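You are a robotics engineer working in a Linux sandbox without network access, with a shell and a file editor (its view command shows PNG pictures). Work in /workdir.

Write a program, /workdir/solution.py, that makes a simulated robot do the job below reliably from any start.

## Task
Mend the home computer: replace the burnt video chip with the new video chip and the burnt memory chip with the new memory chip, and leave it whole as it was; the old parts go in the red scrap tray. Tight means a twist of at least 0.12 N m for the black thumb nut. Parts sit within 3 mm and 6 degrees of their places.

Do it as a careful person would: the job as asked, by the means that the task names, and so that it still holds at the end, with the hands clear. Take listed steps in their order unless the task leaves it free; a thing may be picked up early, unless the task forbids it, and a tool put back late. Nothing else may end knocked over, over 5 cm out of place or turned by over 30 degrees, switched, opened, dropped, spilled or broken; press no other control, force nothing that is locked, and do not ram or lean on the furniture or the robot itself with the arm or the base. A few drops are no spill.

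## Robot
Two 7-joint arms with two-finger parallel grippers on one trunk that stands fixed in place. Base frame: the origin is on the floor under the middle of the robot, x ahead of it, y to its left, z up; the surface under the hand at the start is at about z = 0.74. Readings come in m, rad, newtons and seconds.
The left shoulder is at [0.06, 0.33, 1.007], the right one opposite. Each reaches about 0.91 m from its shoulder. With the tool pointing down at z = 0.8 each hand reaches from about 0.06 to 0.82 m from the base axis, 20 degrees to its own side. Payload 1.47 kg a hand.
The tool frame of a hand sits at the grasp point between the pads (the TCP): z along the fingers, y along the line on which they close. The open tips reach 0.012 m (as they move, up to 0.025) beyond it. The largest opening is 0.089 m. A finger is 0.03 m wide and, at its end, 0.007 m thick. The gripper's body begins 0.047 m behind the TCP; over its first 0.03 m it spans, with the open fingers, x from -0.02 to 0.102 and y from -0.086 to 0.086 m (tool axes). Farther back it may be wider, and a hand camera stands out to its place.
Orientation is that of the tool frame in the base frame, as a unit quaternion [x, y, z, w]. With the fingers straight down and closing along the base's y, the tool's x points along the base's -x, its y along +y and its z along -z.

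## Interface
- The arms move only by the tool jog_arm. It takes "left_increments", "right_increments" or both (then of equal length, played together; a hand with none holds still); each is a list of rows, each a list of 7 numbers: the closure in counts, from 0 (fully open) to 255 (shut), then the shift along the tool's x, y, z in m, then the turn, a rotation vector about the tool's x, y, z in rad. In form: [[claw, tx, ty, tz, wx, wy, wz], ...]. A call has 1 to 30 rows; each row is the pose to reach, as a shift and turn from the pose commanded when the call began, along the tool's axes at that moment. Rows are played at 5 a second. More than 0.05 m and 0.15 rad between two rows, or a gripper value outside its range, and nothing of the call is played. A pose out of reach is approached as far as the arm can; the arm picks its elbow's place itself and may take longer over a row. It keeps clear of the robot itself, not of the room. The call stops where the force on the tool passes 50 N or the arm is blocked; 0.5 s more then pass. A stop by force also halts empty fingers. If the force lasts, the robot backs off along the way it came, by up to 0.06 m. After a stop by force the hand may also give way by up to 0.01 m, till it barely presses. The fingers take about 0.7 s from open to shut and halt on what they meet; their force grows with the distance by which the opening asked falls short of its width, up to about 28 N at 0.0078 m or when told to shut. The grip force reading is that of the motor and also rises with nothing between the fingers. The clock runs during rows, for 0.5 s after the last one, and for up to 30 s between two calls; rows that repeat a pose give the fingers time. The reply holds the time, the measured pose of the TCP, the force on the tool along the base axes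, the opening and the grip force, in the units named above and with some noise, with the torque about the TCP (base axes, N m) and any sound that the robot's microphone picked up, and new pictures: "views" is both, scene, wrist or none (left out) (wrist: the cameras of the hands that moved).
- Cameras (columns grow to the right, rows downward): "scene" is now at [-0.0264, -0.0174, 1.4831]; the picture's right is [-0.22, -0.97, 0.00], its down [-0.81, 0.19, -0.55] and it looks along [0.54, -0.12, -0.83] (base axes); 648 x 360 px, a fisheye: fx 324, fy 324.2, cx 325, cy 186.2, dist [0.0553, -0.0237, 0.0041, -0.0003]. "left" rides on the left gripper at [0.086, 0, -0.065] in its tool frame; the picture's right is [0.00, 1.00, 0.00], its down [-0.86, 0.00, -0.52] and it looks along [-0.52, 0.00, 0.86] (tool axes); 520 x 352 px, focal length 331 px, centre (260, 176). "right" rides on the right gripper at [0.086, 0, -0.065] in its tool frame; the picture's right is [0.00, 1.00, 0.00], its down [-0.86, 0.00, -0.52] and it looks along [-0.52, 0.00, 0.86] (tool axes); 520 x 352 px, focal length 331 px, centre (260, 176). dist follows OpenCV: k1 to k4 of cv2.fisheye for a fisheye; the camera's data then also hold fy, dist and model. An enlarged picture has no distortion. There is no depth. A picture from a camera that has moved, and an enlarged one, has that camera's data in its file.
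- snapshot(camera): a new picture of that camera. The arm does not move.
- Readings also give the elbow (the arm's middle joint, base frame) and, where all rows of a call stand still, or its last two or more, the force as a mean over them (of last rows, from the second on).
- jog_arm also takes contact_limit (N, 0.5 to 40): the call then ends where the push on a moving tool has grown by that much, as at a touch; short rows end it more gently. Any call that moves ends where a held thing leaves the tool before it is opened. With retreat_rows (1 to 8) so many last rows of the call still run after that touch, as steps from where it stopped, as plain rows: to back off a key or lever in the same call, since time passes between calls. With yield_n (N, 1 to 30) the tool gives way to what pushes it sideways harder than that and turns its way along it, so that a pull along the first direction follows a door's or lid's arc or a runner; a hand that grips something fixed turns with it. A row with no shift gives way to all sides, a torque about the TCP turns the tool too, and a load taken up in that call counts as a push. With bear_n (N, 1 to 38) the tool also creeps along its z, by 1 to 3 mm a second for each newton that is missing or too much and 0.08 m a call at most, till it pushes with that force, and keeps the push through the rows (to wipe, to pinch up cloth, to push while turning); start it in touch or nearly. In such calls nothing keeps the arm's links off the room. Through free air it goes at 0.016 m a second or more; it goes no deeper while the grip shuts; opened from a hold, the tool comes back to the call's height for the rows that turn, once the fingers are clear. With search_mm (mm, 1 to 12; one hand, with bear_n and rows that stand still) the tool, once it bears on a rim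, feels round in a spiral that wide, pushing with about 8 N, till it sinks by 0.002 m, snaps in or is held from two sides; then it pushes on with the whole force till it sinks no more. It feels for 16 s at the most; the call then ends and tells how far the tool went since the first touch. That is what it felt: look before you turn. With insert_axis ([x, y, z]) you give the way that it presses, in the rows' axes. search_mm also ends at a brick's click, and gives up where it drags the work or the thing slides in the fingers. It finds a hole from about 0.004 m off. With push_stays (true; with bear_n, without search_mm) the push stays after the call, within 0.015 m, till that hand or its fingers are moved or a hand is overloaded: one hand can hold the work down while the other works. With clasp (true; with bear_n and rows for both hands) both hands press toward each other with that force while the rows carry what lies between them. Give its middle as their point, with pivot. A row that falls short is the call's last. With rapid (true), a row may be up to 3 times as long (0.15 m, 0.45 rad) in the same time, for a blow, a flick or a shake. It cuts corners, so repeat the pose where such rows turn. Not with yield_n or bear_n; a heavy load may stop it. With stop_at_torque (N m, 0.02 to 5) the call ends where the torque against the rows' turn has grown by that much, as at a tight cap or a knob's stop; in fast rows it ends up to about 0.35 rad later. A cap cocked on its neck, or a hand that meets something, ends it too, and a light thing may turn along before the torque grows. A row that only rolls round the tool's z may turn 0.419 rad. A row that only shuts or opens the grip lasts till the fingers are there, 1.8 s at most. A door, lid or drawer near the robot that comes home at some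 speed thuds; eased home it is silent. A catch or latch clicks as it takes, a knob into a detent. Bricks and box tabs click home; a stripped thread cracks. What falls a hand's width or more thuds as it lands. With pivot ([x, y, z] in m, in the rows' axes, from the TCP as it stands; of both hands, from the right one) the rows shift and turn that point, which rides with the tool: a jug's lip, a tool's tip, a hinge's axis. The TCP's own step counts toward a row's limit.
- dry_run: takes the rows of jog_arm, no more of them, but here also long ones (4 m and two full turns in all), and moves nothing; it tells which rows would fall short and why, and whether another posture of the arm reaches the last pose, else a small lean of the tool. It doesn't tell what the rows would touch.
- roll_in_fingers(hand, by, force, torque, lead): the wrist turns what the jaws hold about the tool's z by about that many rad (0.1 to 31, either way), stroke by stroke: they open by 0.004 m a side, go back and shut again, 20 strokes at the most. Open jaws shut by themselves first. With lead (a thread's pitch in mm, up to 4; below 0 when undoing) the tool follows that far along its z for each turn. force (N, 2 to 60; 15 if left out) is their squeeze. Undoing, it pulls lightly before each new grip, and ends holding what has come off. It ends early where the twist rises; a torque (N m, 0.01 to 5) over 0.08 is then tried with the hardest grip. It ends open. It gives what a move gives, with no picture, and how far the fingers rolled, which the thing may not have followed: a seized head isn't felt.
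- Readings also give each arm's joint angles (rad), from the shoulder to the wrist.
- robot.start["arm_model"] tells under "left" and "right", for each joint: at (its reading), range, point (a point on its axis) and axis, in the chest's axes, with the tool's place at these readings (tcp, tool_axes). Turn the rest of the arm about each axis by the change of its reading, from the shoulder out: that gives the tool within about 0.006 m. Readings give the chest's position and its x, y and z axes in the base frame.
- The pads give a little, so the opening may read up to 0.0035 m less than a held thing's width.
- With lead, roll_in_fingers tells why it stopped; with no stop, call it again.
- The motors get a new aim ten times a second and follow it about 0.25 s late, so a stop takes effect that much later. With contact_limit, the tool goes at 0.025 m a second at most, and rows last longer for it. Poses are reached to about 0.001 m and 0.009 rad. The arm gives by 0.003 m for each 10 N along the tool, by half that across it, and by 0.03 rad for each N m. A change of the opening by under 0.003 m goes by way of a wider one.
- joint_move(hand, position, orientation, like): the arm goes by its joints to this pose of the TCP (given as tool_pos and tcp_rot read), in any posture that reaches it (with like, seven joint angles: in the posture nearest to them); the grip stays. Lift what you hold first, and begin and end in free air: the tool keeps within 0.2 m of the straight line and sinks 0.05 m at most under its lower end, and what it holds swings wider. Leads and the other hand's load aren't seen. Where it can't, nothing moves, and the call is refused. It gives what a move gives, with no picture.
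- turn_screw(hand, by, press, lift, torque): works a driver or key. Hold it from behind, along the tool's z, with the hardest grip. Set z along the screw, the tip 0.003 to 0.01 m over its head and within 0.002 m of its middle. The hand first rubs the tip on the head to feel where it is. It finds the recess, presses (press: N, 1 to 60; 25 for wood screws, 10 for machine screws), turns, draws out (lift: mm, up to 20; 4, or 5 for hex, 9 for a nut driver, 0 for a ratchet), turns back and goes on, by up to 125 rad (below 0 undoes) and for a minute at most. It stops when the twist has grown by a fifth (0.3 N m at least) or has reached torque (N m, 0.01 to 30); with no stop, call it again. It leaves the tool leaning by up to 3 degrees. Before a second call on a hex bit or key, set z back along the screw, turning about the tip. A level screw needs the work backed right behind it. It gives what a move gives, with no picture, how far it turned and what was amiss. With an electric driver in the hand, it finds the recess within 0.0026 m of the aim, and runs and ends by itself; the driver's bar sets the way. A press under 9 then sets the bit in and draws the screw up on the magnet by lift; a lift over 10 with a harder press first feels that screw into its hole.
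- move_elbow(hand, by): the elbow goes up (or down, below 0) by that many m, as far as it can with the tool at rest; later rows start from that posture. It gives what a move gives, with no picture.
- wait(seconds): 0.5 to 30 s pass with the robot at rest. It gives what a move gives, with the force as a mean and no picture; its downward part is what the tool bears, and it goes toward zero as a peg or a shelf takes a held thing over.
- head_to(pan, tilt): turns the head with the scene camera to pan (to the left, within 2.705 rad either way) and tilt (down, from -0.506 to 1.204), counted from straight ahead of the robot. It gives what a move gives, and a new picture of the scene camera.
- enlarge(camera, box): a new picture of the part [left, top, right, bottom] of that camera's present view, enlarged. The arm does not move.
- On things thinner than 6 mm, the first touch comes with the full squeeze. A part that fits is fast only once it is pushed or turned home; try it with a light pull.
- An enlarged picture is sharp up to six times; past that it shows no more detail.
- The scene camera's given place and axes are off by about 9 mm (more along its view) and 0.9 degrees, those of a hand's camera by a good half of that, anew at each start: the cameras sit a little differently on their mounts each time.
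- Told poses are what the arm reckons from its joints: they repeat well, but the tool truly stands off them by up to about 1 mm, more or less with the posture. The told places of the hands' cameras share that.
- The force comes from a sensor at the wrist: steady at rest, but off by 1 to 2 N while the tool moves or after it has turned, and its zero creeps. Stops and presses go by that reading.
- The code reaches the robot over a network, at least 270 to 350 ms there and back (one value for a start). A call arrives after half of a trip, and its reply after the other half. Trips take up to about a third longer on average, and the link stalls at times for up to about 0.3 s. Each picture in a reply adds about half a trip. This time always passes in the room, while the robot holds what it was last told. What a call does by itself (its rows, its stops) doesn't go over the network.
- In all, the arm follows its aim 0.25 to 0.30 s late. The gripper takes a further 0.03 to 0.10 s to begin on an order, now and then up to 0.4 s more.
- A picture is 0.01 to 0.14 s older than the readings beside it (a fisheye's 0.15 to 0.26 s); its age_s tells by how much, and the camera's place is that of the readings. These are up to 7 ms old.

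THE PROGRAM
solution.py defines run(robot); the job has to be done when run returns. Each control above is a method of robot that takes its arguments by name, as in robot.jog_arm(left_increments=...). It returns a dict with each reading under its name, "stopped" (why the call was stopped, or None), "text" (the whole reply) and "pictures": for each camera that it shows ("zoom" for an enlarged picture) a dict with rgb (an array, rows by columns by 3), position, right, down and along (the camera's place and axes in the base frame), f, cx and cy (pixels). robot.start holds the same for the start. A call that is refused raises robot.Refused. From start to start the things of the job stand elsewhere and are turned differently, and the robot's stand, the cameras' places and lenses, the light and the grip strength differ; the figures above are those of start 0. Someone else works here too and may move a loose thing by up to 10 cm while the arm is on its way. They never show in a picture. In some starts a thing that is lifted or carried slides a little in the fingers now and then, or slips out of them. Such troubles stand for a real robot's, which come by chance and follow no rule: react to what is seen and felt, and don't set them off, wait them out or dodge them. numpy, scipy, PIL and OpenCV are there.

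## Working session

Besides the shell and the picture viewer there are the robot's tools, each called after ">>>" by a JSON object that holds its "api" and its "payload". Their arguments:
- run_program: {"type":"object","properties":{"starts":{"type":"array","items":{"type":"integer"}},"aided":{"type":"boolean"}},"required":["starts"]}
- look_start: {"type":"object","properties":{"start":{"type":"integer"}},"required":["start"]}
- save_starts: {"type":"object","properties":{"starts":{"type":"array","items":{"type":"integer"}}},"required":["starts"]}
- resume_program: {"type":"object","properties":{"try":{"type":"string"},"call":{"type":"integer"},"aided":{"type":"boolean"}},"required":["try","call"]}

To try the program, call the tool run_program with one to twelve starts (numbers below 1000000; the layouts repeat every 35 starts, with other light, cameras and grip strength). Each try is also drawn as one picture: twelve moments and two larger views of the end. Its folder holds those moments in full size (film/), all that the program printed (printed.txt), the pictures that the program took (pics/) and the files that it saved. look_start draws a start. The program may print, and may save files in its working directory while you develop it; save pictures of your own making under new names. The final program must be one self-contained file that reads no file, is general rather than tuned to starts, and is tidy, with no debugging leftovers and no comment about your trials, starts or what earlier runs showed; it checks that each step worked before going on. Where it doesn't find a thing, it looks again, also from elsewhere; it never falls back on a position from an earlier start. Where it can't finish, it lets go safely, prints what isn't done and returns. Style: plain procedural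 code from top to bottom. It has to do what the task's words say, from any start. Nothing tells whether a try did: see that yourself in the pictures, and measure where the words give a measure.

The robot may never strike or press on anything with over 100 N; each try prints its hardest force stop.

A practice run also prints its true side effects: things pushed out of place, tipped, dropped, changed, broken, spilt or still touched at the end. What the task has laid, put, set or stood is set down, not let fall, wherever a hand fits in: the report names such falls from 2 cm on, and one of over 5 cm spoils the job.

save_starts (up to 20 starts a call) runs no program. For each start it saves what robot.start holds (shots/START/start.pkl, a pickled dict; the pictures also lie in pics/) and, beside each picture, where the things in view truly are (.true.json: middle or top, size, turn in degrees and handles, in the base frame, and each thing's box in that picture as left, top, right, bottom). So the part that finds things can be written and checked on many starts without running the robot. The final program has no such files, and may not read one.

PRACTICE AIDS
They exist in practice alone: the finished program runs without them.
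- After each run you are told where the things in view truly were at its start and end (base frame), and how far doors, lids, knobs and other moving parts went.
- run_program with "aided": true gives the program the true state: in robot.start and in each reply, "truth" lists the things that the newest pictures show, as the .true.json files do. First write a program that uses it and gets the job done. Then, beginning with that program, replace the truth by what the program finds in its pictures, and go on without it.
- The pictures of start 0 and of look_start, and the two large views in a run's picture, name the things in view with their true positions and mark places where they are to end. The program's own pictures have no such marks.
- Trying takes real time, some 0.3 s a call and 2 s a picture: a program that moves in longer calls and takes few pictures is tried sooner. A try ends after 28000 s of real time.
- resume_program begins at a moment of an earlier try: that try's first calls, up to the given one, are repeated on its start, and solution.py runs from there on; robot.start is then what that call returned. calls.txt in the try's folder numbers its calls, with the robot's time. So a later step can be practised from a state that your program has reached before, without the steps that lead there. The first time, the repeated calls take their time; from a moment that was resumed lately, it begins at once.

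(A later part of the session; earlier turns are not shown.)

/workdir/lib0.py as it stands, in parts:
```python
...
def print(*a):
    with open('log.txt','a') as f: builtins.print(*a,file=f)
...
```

View /workdir/tmp/a.png

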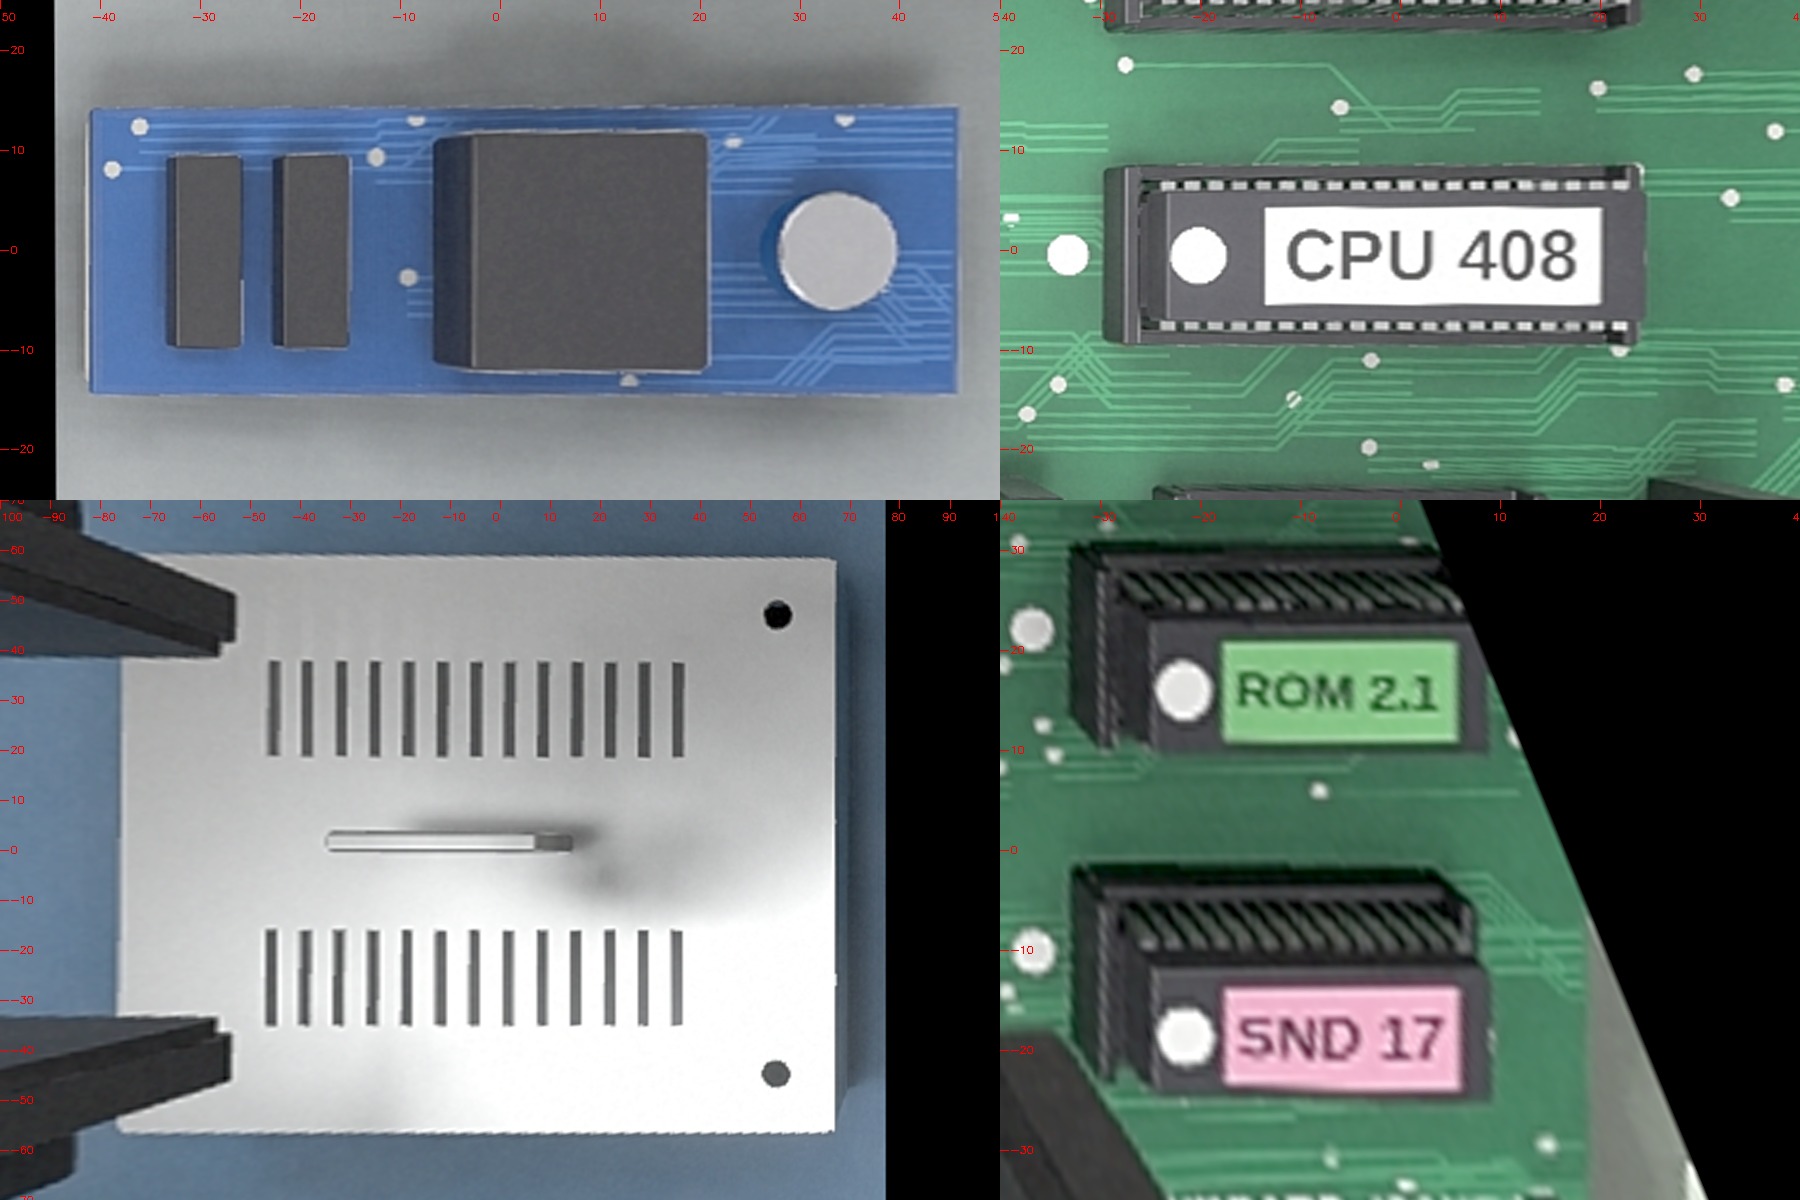

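```bash
cd /workdir; mkdir -p src; cat > src/a_models.py <<'E'
"""Mend the home computer: swap its burnt video and memory chips and close it again.

Poses are 4 x 4 matrices. A part's frame lies in the middle of its foot, with x along
its long side and z up. The computer's frame lies on the bench, under the middle of
its shield. Shapes are written in mm; everything else is in m, rad and N.
"""
import itertools

import cv2
import numpy as np
from scipy.spatial.transform import Rotation

MM = 0.001
DEG = np.pi / 180
UP = np.array([0.0, 0.0, 1.0])


# ---------------------------------------------------------------- geometry

def frame(place=(0, 0, 0), turn=(0, 0, 0)):
    """A pose from a position and a rotation vector."""
    pose = np.eye(4)
    pose[:3, :3] = cv2.Rodrigues(np.array(turn, float))[0]
    pose[:3, 3] = place
    return pose


def turn_of(pose):
    return Rotation.from_matrix(pose[:3, :3]).as_rotvec()


def between(first, second):
    """The second pose, seen from the first."""
    return np.linalg.inv(first) @ second


def placed(pose, points):
    return np.asarray(points) @ pose[:3, :3].T + pose[:3, 3]


def moved(pose, shift=(0, 0, 0), turn=(0, 0, 0)):
    """The pose shifted along, and turned in place about, the base axes."""
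    result = frame(turn=turn) @ pose
    result[:3, 3] = pose[:3, 3] + shift
    return result


def at_height(pose, z):
    return moved(pose, UP * (z - pose[2, 3]))


def yaw_of(pose):
    return np.arctan2(pose[1, 0], pose[0, 0])


def tilt_of(pose):
    return np.arccos(np.clip(pose[2, 2], -1, 1))


def apart(first, second):
    """The level distance between two poses."""
    return np.linalg.norm(first[:2, 3] - second[:2, 3])


def wrapped(angle):
    return (angle + np.pi) % (2 * np.pi) - np.pi


def box(x0, x1, y0, y1, z0, z1):
    return np.array(list(itertools.product((x0, x1), (y0, y1), {z0, z1}))) * MM


def disc(x, y, radius, z0, z1):
    angles = np.arange(24) * np.pi / 12
    return np.array([(x + radius * np.cos(a), y + radius * np.sin(a), z)
                     for a in angles for z in {z0, z1}]) * MM


# ---------------------------------------------------------------- what the things look like
# A shape is (corners of a convex solid, colour, tint). The tint is the mix of red, green
# and blue in which its outline stands out; without one the outline is not measured.
# Shapes are listed from the bottom up.

BENCH, BLACK, WHITE, TIN = (135, 140, 140), (38, 38, 42), (215, 215, 215), (160, 160, 160)
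YELLOW, SKY, LIME, PINK = (185, 150, 45), (75, 145, 200), (95, 170, 100), (200, 125, 160)
GREEN, BLUE, RED, BROWN = (30, 85, 50), (45, 75, 150), (150, 38, 36), (115, 72, 45)
LIGHT, DARK = (0.3, 0.5, 0.2), (-0.3, -0.5, -0.2)
REDDER, BLUER = (1.0, -1.0, 0.0), (0.0, -1.0, 1.0)
STUDS = ((-62, 48), (62, 48), (62, -48))
CHIP_TOP = 9.2


def shifted(shapes, x, y, z):
    return [(points + np.array([x, y, z]) * MM, colour, tint) for points, colour, tint in shapes]


def chip_shapes(length, colour, burnt=False):
    half, top = length / 2, CHIP_TOP
    start, end = -0.275 * length, 0.425 * length
    shapes = [(box(0.5 - half, half - 0.5, -8, 8, 0, 6), (70, 72, 74), None),
              (box(-half, half, -7, 7, 4, top), BLACK, None),
              (box(start, end, -5.2, 5.2, top, top), colour, LIGHT),
              (disc(4 - half, 0, 3, top, top), WHITE, LIGHT)]
    if burnt:
        for size, shade in ((7, BROWN), (5, (60, 48, 45))):
            blotch = disc(0, 0, size, top, top) * [length / 28, 1, 1]
            shapes.append((blotch + [0.1 * length * MM, 0, 0], shade, None))
    return shapes


def shield_shapes():
    shapes = [(box(-74, 74, -60, 60, 0, 31), TIN, None)]
    for x, y in itertools.product(range(-42, 43, 7), (-28, 28)):
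        shapes.append((box(x - 1.25, x + 1.25, y - 10, y + 10, 31, 31), (60, 60, 60), DARK))
    shapes += [(disc(x, y, 3, 31, 31), (60, 60, 60), None) for x, y in STUDS]
    return shapes + [(box(-20, 20, -2, 2, 31, 49), TIN, None)]


def nut_shapes():
    return [(disc(0, 0, 10, 0, 16), (26, 26, 29), DARK), (disc(0, 0, 9, 16, 16), BLACK, None),
            (disc(0, 0, 2.5, 16, 16), (12, 12, 12), DARK)]


def sink_shapes():
    shapes = [(box(-19, 19, -11, 11, 4, 18), (75, 22, 18), REDDER)]
    for y in (-10.2, -5.1, 0, 5.1, 10.2):
        shapes.append((box(-19, 19, y - 0.8, y + 0.8, 18, 18), (140, 50, 42), (1.0, -0.5, 0.0)))
    return shapes


def clock_shapes():
    return [(box(-45, 45, -15, 15, 4.6, 6.2), BLUE, BLUER),
            (box(-36, -29, -10, 10, 6.2, 8.6), BLACK, (0.0, 0.0, -1.0)),
            (box(-25, -17, -10, 10, 6.2, 8.6), BLACK, (0.0, 0.0, -1.0)),
            (disc(30, 0, 6, 9.2, 9.2), (170, 170, 175), (1.0, 0.0, 0.0)),
            (box(-10, 14, -12, 12, 6.2, 15), BLACK, (0.0, 0.0, -1.0))]


def tray_shapes():
    rim = np.vstack([disc(x, y, 8, 22, 22) for x in (-54.5, 54.5) for y in (-37, 37)])
    return [(np.vstack([rim, rim * [1, 1, 0]]), RED, REDDER)]


def case_shapes():
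    return ([(box(-82, 152, -76, 76, 0, 18), (160, 170, 155), None),
             (box(-78, 148, -72, 72, 12, 12), GREEN, None),
             (box(112, 144, 26, 68, 12, 30), TIN, None)]
            + shifted(chip_shapes(36, PINK), 114, -38, 13)
            + shifted(chip_shapes(36, LIME), 114, -2, 13))


OPEN_COMPUTER = case_shapes() + shifted(chip_shapes(51, (190, 190, 190)), -4, 1, 13)
SHUT_COMPUTER = (case_shapes() + shifted(shield_shapes(), 0, 0, 12)
                 + [shape for x, y in STUDS for shape in shifted(nut_shapes(), x, y, 43)])
E
cat > src/c_vision.py <<'E'


# ---------------------------------------------------------------- seeing

def view_from(picture, camera, tool=None, opening=0.0):
    """A picture made ready for measuring; a hand's picture knows where its fingers are."""
    told = np.eye(4)
    told[:3] = np.column_stack([picture[key] for key in ("right", "down", "along", "position")])
    view = {"camera": camera, "told": told, "f": picture["f"],
            "centre": np.array([picture["cx"], picture["cy"]]) - 0.5,
            "rgb": cv2.GaussianBlur(picture["rgb"].astype(np.float32), (0, 0), 0.7),
            "clear": np.ones(picture["rgb"].shape[:2], np.uint8)}
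    if tool is not None:
        for block in finger_blocks(opening):
            hull = cv2.convexHull(project(view, placed(tool, block)).astype(np.int32))
            cv2.fillConvexPoly(view["clear"], hull, 0)
    return view


def eye_of(view, lens=None):
    """The camera's pose, corrected by lens: its shift, its turn and its focal error."""
    lens = LENS[view["camera"]] if lens is None else lens
    return view["told"] @ frame(lens[:3], lens[3:6])


def project(view, points, lens=None):
    lens = LENS[view["camera"]] if lens is None else lens
    eye = eye_of(view, lens)
    local = (points - eye[:3, 3]) @ eye[:3, :3]
    depth = np.maximum(local[..., 2:], 0.005)
    return view["centre"] + view["f"] * (1 + lens[6]) * local[..., :2] / depth


def sample(image, pixels, smooth=True):
    """The image's values at an array (rows by columns by 2) of pixels; 0 outside it."""
    return cv2.remap(image, pixels.astype(np.float32), None,
                     cv2.INTER_LINEAR if smooth else cv2.INTER_NEAREST)


def pixels_per_metre(view, pose):
    return view["f"] / np.linalg.norm(pose[:3, 3] - view["told"][:3, 3])


def far_to_near(view, shapes, pose):
    """The shapes in the order in which they cover one another."""
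    above = between(pose, eye_of(view))[2, 3] > shapes[-1][0][:, 2].max()
    return shapes if above else shapes[::-1]


def paint(outlines, size):
    """An image holding, per pixel, the number (from 1) of the topmost outline."""
    image = np.zeros(size, np.uint8)
    for number, corners in enumerate(outlines, 1):
        hull = cv2.convexHull(np.round(np.clip(corners, -9000, 9000) * 16).astype(np.int32))
        cv2.fillConvexPoly(image, hull, number, shift=4)
    return image


def tones(rgb):
    """Brightness and two colour differences, in which pictures are compared."""
    mix = np.array([[0.33, 0.34, 0.33], [0.9, -0.9, 0.0], [0.35, 0.35, -0.7]], np.float32)
    return np.asarray(rgb, np.float32) @ mix.T


def from_above(view, middle, reach, cell):
    """The picture redrawn as a map of the level plane through middle, and where it is valid."""
    steps = np.arange(-round(reach / cell), round(reach / cell) + 1) * cell
    x, y = np.meshgrid(steps, steps)
    pixels = project(view, np.dstack([x, y, 0 * x]) + middle)
    blur = max(0.4 * cell * pixels_per_metre(view, frame(middle)), 0.3)
    ground = sample(cv2.GaussianBlur(view["rgb"], (0, 0), blur), pixels)
    inner = cv2.erode(view["clear"], np.ones((3, 3)), borderValue=0)
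    valid = sample(inner, pixels, smooth=False) > 0
    ground[~valid] = np.median(ground[valid], axis=0) if valid.any() else BENCH
    return tones(ground), valid


def template(view, shapes, pose, middle, cell):
    """How the thing would look on the map round middle, and the mask that it fills."""
    shapes = far_to_near(view, shapes, pose)
    eye = eye_of(view)[:3, 3]
    outlines = []
    for points, _, _ in shapes:
        rays = placed(pose, points) - eye
        ground = eye[:2] + rays[:, :2] * (middle[2] - eye[2]) / rays[:, 2:]
        outlines.append((ground - middle[:2]) / cell)
    half = np.minimum(np.abs(np.vstack(outlines)).max(axis=0).astype(int) + 3, 150)
    size = 2 * half + 1
    numbers = paint([3 * (corners + half) + 1 for corners in outlines], 3 * size[::-1])
    colours = tones([BENCH] + [colour for _, colour, _ in shapes])
    image = cv2.resize(colours[numbers], tuple(size), interpolation=cv2.INTER_AREA)
    mask = cv2.dilate((numbers[1::3, 1::3] > 0).astype(np.float32), np.ones((5, 5)))
    return cv2.GaussianBlur(image, (0, 0), 0.6), mask


def correlation(ground, image, mask):
    """The normalised correlation of a masked template with every place of a map."""
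    area = mask.sum()
    pattern = (image - np.tensordot(mask, image) / area) * mask[..., None]
    fit = sum(cv2.filter2D(ground[..., c], -1, pattern[..., c]) for c in range(3))
    energy = (cv2.filter2D((ground ** 2).sum(axis=2), -1, mask)
              - (cv2.filter2D(ground, -1, mask) ** 2).sum(axis=2) / area)
    own = (pattern ** 2).sum()
    return fit / np.sqrt((np.maximum(energy, 0) + 0.05 * own) * own)


def match(view, shapes, pose, reach, turns, detail, count=1):
    """The best level shifts (within reach) and turns of pose, as (score, pose), best first."""
    corners = np.vstack([points for points, _, _ in shapes])
    span = np.linalg.norm(np.ptp(corners, axis=0))
    middle = placed(pose, (corners.min(axis=0) + corners.max(axis=0)) / 2)
    cell = span / detail
    ground, _ = from_above(view, middle, reach + 0.7 * span, cell)
    poses = [frame(middle, UP * turn) @ frame(-middle) @ pose for turn in turns]
    scores = np.array([correlation(ground, *template(view, shapes, p, middle, cell)) for p in poses])
    steps = (np.arange(len(ground)) - len(ground) // 2) * cell
    x, y = np.meshgrid(steps, steps)
    best = np.where(np.maximum(abs(x), abs(y)) <= reach, scores.max(axis=0), -1)
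    found = []
    for _ in range(count):
        row, column = np.unravel_index(best.argmax(), best.shape)
        shift = (x[row, column], y[row, column], 0)
        found.append((best[row, column], moved(poses[scores[:, row, column].argmax()], shift)))
        best[np.hypot(x - shift[0], y - shift[1]) < 0.4 * span] = -1
    return found


def trace(view, shapes, pose, reach):
    """Look for the thing's visible edges within reach of where pose puts them.

    Gives points of the thing, their outward directions in the picture, the pixels at
    which an edge was found and how strong it was.
    """
    shapes = far_to_near(view, shapes, pose)
    outlines = [project(view, placed(pose, points)) for points, _, _ in shapes]
    numbers = paint(outlines, view["clear"].shape)
    rows = [np.zeros((1, 9))]
    for number, ((points, _, tint), corners) in enumerate(zip(shapes, outlines), 1):
        ring = cv2.convexHull(corners.astype(np.float32), returnPoints=False)[:, 0]
        if tint is None or len(ring) < 3:
            continue
        ring = np.append(ring, ring[0])
        sides = np.diff(corners[ring], axis=0)
        lengths = np.linalg.norm(sides, axis=1) + 1e-9
        ends = np.append(0, np.cumsum(lengths))
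        along = np.arange(1.0, ends[-1], max(2.5, ends[-1] / 150))
        side = np.searchsorted(ends, along) - 1
        spots = np.column_stack([np.interp(along, ends, points[ring, c]) for c in range(3)])
        outward = sides[side, ::-1] * [1, -1] / lengths[side, None]
        rows.append(np.column_stack([spots, outward, np.tile([*tint, number], (len(along), 1))]))
    rows = np.vstack(rows)
    pixels = project(view, placed(pose, rows[:, :3]))
    around = pixels[:, None] + rows[:, None, 3:5] * np.array([-2, 0, 2])[:, None]
    seen = ((sample(numbers, around, smooth=False).max(axis=1) <= rows[:, 8]) & (rows[:, 8] > 0)
            & sample(cv2.erode(view["clear"], np.ones((5, 5)), borderValue=0), around, False).all(axis=1))
    steps = np.arange(-1, 1.01, 0.05) * max(reach * pixels_per_metre(view, pose), 2.5)
    line = pixels[:, None] + rows[:, None, 3:5] * steps[:, None]
    line = np.clip(line, 1, np.array(numbers.shape[::-1]) - 2)
    nudge = 0.75 * rows[:, None, 3:5]
    drop = sample(view["rgb"], line - nudge) - sample(view["rgb"], line + nudge)
    drop = np.maximum((drop * rows[:, None, 5:8]).sum(axis=2), 0)
    peak = (drop * (1 - 0.5 * (steps / steps[-1]) ** 2)).argmax(axis=1)
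    strength = drop[np.arange(len(drop)), peak]
    near = np.maximum(drop - 0.5 * strength[:, None], 0) * (abs(steps - steps[peak, None]) < 2.5)
    offset = (near @ steps) / (near.sum(axis=1) + 1e-9)
    edges = pixels + rows[:, 3:5] * offset[:, None]
    return {"view": view, "points": rows[seen, :3], "outward": rows[seen, 3:5],
            "edges": edges[seen], "strength": strength[seen]}


def misfit(marks, pose, lens=None):
    """How many pixels each traced edge lies off the thing at pose."""
    pixels = project(marks["view"], placed(pose, marks["points"]), lens)
    return ((pixels - marks["edges"]) * marks["outward"]).sum(axis=1)


def solve(traces, pose, prior, doubt, camera=None, slack=1.0):
    """The pose that fits the traced edges, given how far it may be from the prior.

    doubt holds that for the shifts along and turns about the thing's own axes. With a
    camera, its lens correction is fitted as well. slack is the pixel scale of outliers.
    """
    change = between(prior, pose)
    values, scale = np.append(change[:3, 3], turn_of(change)), np.array(doubt)
    if camera:
        values, scale = np.append(values, LENS[camera]), np.append(scale, LENS_DOUBT)

    def errors(v):
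        trial = prior @ frame(v[:3], v[3:6])
        return np.concatenate([misfit(marks, trial, v[6:] if camera else None) for marks in traces])

    trust = np.concatenate([np.clip((marks["strength"] - 2) / 10, 0, 1)
                            * min(1, 100 / (len(marks["strength"]) + 1)) for marks in traces])
    for _ in range(4):
        now = errors(values)
        slope = np.column_stack([errors(values + 1e-4 * step) - now for step in np.diag(scale)]) * 1e4
        weighted = slope.T * trust / (1 + (now / slack) ** 2)
        step = np.linalg.solve(weighted @ slope + np.eye(len(scale)), weighted @ now + values / scale)
        values = values - step * scale
    if camera:
        LENS[camera] = values[6:]
    return prior @ frame(values[:3], values[3:6])


def refine(views, shapes, prior, doubt, camera=None, reaches=(3, 2, 1.5, 1, 0.7)):
    """Draw a nearly right pose onto the edges in the views."""
    pose = prior
    for reach in reaches:
        traces = [trace(view, shapes, pose, reach * MM) for view in views]
        slack = max(0.6, 0.3 * reach * MM * pixels_per_metre(views[0], pose))
        pose = solve(traces, pose, prior, doubt, camera, slack)
    return pose


def support(view, shapes, pose):
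    """The share of the thing's edges that the picture bears out."""
    marks = trace(view, shapes, pose, 1.2 * MM)
    close = abs(misfit(marks, pose)) < max(1.0, 0.4 * MM * pixels_per_metre(view, pose))
    return (close & (marks["strength"] > 5)).sum() / max(len(close), 15)


def likeness(view, shapes, pose):
    """How well the thing's colours at pose agree with the picture, from -1 to 1."""
    shapes = far_to_near(view, shapes, pose)
    numbers = paint([project(view, placed(pose, points)) for points, _, _ in shapes], view["clear"].shape)
    blur = max(0.8, 0.8 * MM * pixels_per_metre(view, pose))
    ring = np.ones((2 * int(1.5 * blur) + 1,) * 2)
    inside = (cv2.dilate(numbers, ring) > 0) & (view["clear"] > 0)
    if inside.sum() < 40:
        return 0.0
    drawn = tones([BENCH] + [colour for _, colour, _ in shapes])[numbers]
    pair = [cv2.GaussianBlur(image, (0, 0), blur)[inside] for image in (drawn, tones(view["rgb"]))]
    drawn, shown = [(values - [values[:, 0].mean(), 0, 0]).ravel() for values in pair]
    return drawn @ shown / (np.linalg.norm(drawn) * np.linalg.norm(shown) + 1e-9)
E
cat > tmp/stub.py <<'E'
LENS={c:np.zeros(7) for c in ('left','right','scene')}
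LENS_DOUBT=[0.005]*3+[0.01]*3+[0.01]
def tip_reach(opening):
    return np.sqrt(0.055 ** 2 - (opening / 2 - 0.009) ** 2) - 0.030
def finger_blocks(opening):
    tip, half = tip_reach(opening) / MM, opening / 2 / MM
    return [box(-wide, wide, side * half, side * (half + thick), tip - 70, tip - back)
            for side in (-1, 1) for wide, thick, back in ((15, 7, 0), (16, 13, 20), (16, 26, 45))]
E
cat > dv.py <<'E'
import pickle,glob,sys,os,time
for f in ['src/a_models.py','tmp/stub.py','src/c_vision.py']: exec(compile(open(f).read(),f,'exec'))
np.set_printoptions(precision=2,suppress=True,linewidth=170)
def load(f):
    d=pickle.load(open(sorted(glob.glob(f))[0],'rb')); T=None
    if d['pose'] is not None:
        T=np.eye(4); T[:3,3],T[:3,:3]=d['pose']
    v=view_from(d['pic'],d['hand'],T,d['opening']); v['d']=d; v['tool']=T; return v
def draw(v,items,k=2,crop=False):
    im=cv2.resize((255*(v['d']['pic']['rgb'][:,:,::-1]/255.)**0.7).astype('u1'),None,fx=k,fy=k,interpolation=cv2.INTER_CUBIC)
    cs,_=cv2.findContours(cv2.resize(1-v['clear'],None,fx=k,fy=k),0,1); cv2.drawContours(im,cs,-1,(255,255,0))
    for shapes,pose in items:
        m=trace(v,shapes,pose,1e-3)
        for p in project(v,placed(pose,m['points'])): cv2.circle(im,tuple(int(x) for x in np.round((p+.5)*k-.5)),1,(0,255,0),-1)
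    return im
def P(x,y,z,yaw=-90): return frame((x,y,z),(0,0,yaw*DEG))
def sh(T): return np.append(T[:3,3]*1000,[yaw_of(T)/DEG,tilt_of(T)/DEG])
FREE=[.01,.01,.01,.05,.05,.1]; FLAT=[.01,.01,1e-5,1e-5,1e-5,.2]
E
cat > t1.py <<'E'
exec(open('dv.py').read())
for run,c in (('007_start8',(0.565,0.118)),('007_start3',(0.565,0.018))):
    LENS['left']=np.zeros(7)
    vs=[load(f) for f in sorted(glob.glob(f'runs/{run}/*closed*'))]
    T0=P(c[0]+0.012,c[1]-0.01,0.74,-88); trs=[]
    for v in vs:
        t=time.time()
        s,T=match(v,SHUT_COMPUTER,T0,0.04,np.arange(-4,5,2)*DEG,170)[0]
        T1=refine([v],SHUT_COMPUTER,T,FREE)
        print(round(s,2),sh(T),sh(T1),support(v,SHUT_COMPUTER,T1),likeness(v,SHUT_COMPUTER,T1),time.time()-t)
        trs.append(trace(v,SHUT_COMPUTER,T1,1e-3))
    T=solve(trs,T0,T0,[.03,.03,1e-5,1e-5,1e-5,.1],'left',20)
    T=refine(vs,SHUT_COMPUTER,T,FLAT,'left',(1,.7,.7))
    print(sh(T),LENS['left']*1000,[round(support(v,SHUT_COMPUTER,T),2) for v in vs])
    for v in vs: print('   ',sh(refine([v],SHUT_COMPUTER,T,FREE)),sh(refine([v],SHUT_COMPUTER,T,FLAT)))
np.save('tmp/lens3.npy',LENS['left'])
vs=[load(f) for f in sorted(glob.glob(f'runs/{run}/*closed*'))]
ims=[draw(v,[(SHUT_COMPUTER,T)]) for v in vs[2:3]]
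ims.append(draw(load('runs/009_start3/d011*'),[(OPEN_COMPUTER,T),(chip_shapes(51,YELLOW,1),T@frame((-.004,.036,.013))),(chip_shapes(36,SKY,1),T@frame((-.006,-.035,.013)))]))
ims.append(draw(load('runs/009_start3/d000*'),[(sink_shapes(),T@frame((-.004,.036,.018)))]))
ims.append(draw(load('runs/009_start3/d004*'),[(clock_shapes(),T@frame((-.006,-.035,.021)))]))
cv2.imwrite('tmp/a.png',np.vstack([np.hstack(ims[:2]),np.hstack(ims[2:])]))
E
python3 t1.py
```

```text
0.52 [560.2  123.12 740.   -88.     0.  ] [560.07 120.07 743.14 -89.34   0.12] 0.9266304347826086 0.6606762954716213 0.24491596221923828
0.48 [556.38 119.78 740.   -90.     0.  ] [560.02 117.33 743.49 -89.25   0.21] 0.8666100254885302 0.5620876131127116 0.21757125854492188
0.52 [561.42 116.42 740.   -90.     0.  ] [564.13 115.86 743.52 -89.32   0.39] 0.8902027027027027 0.5115326943846363 0.2162792682647705
0.56 [563.56 118.08 740.   -88.     0.  ] [566.23 120.07 743.5  -89.33   0.29] 0.910981697171381 0.6131869042904887 0.20880341529846191
[563.11 118.78 740.   -89.38   0.  ] [-2.92 -0.06  3.7   3.08 -0.57  0.66 -0.81] [np.float64(0.93), np.float64(0.87), np.float64(0.88), np.float64(0.91)]
    [563.07 118.81 739.78 -89.38   0.08] [563.05 118.74 740.   -89.41   0.  ]
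    [563.02 118.43 740.28 -89.25   0.42] [563.18 118.81 740.   -89.4    0.  ]
    [562.88 118.87 740.17 -89.37   0.23] [562.96 118.77 740.   -89.36   0.  ]
    [563.21 118.83 740.15 -89.38   0.18] [563.3  118.8  740.   -89.34   0.  ]
0.52 [569.82  23.14 740.   -90.     0.  ] [571.02  24.81 733.43 -89.99   0.74] 0.9210019267822736 0.6774989345073674 0.2075352668762207
0.41 [564.78  31.54 740.   -90.     0.  ] [566.12  34.77 733.29 -90.02   0.72] 0.7895752895752896 0.4957178326977456 0.20233702659606934
0.51 [558.52  21.44 740.   -88.     0.  ] [557.99  21.2  733.01 -89.96   0.6 ] 0.903435468895079 0.5114424395437513 0.20603227615356445
0.52 [563.1   11.38 740.   -90.     0.  ] [564.87   6.52 733.94 -90.02   0.49] 0.7924003707136237 0.3836145981048238 0.1951584815979004
[566.24  18.19 740.   -89.92   0.  ] [  4.33  -5.42 -10.79   7.74  -6.06  -5.38  -7.59] [np.float64(0.54), np.float64(0.04), np.float64(0.59), np.float64(0.66)]
    [563.47  18.1  740.27 -90.1    0.41] [563.56  18.19 740.   -89.94   0.  ]
    [563.06  14.78 740.66 -89.89   0.36] [563.2   15.39 740.   -89.97   0.  ]
    [570.23  18.3  739.84 -89.86   0.19] [570.45  18.21 740.   -89.85   0.  ]
    [567.74  18.2  740.2  -89.91   0.12] [567.71  18.18 740.   -89.93   0.  ]
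```

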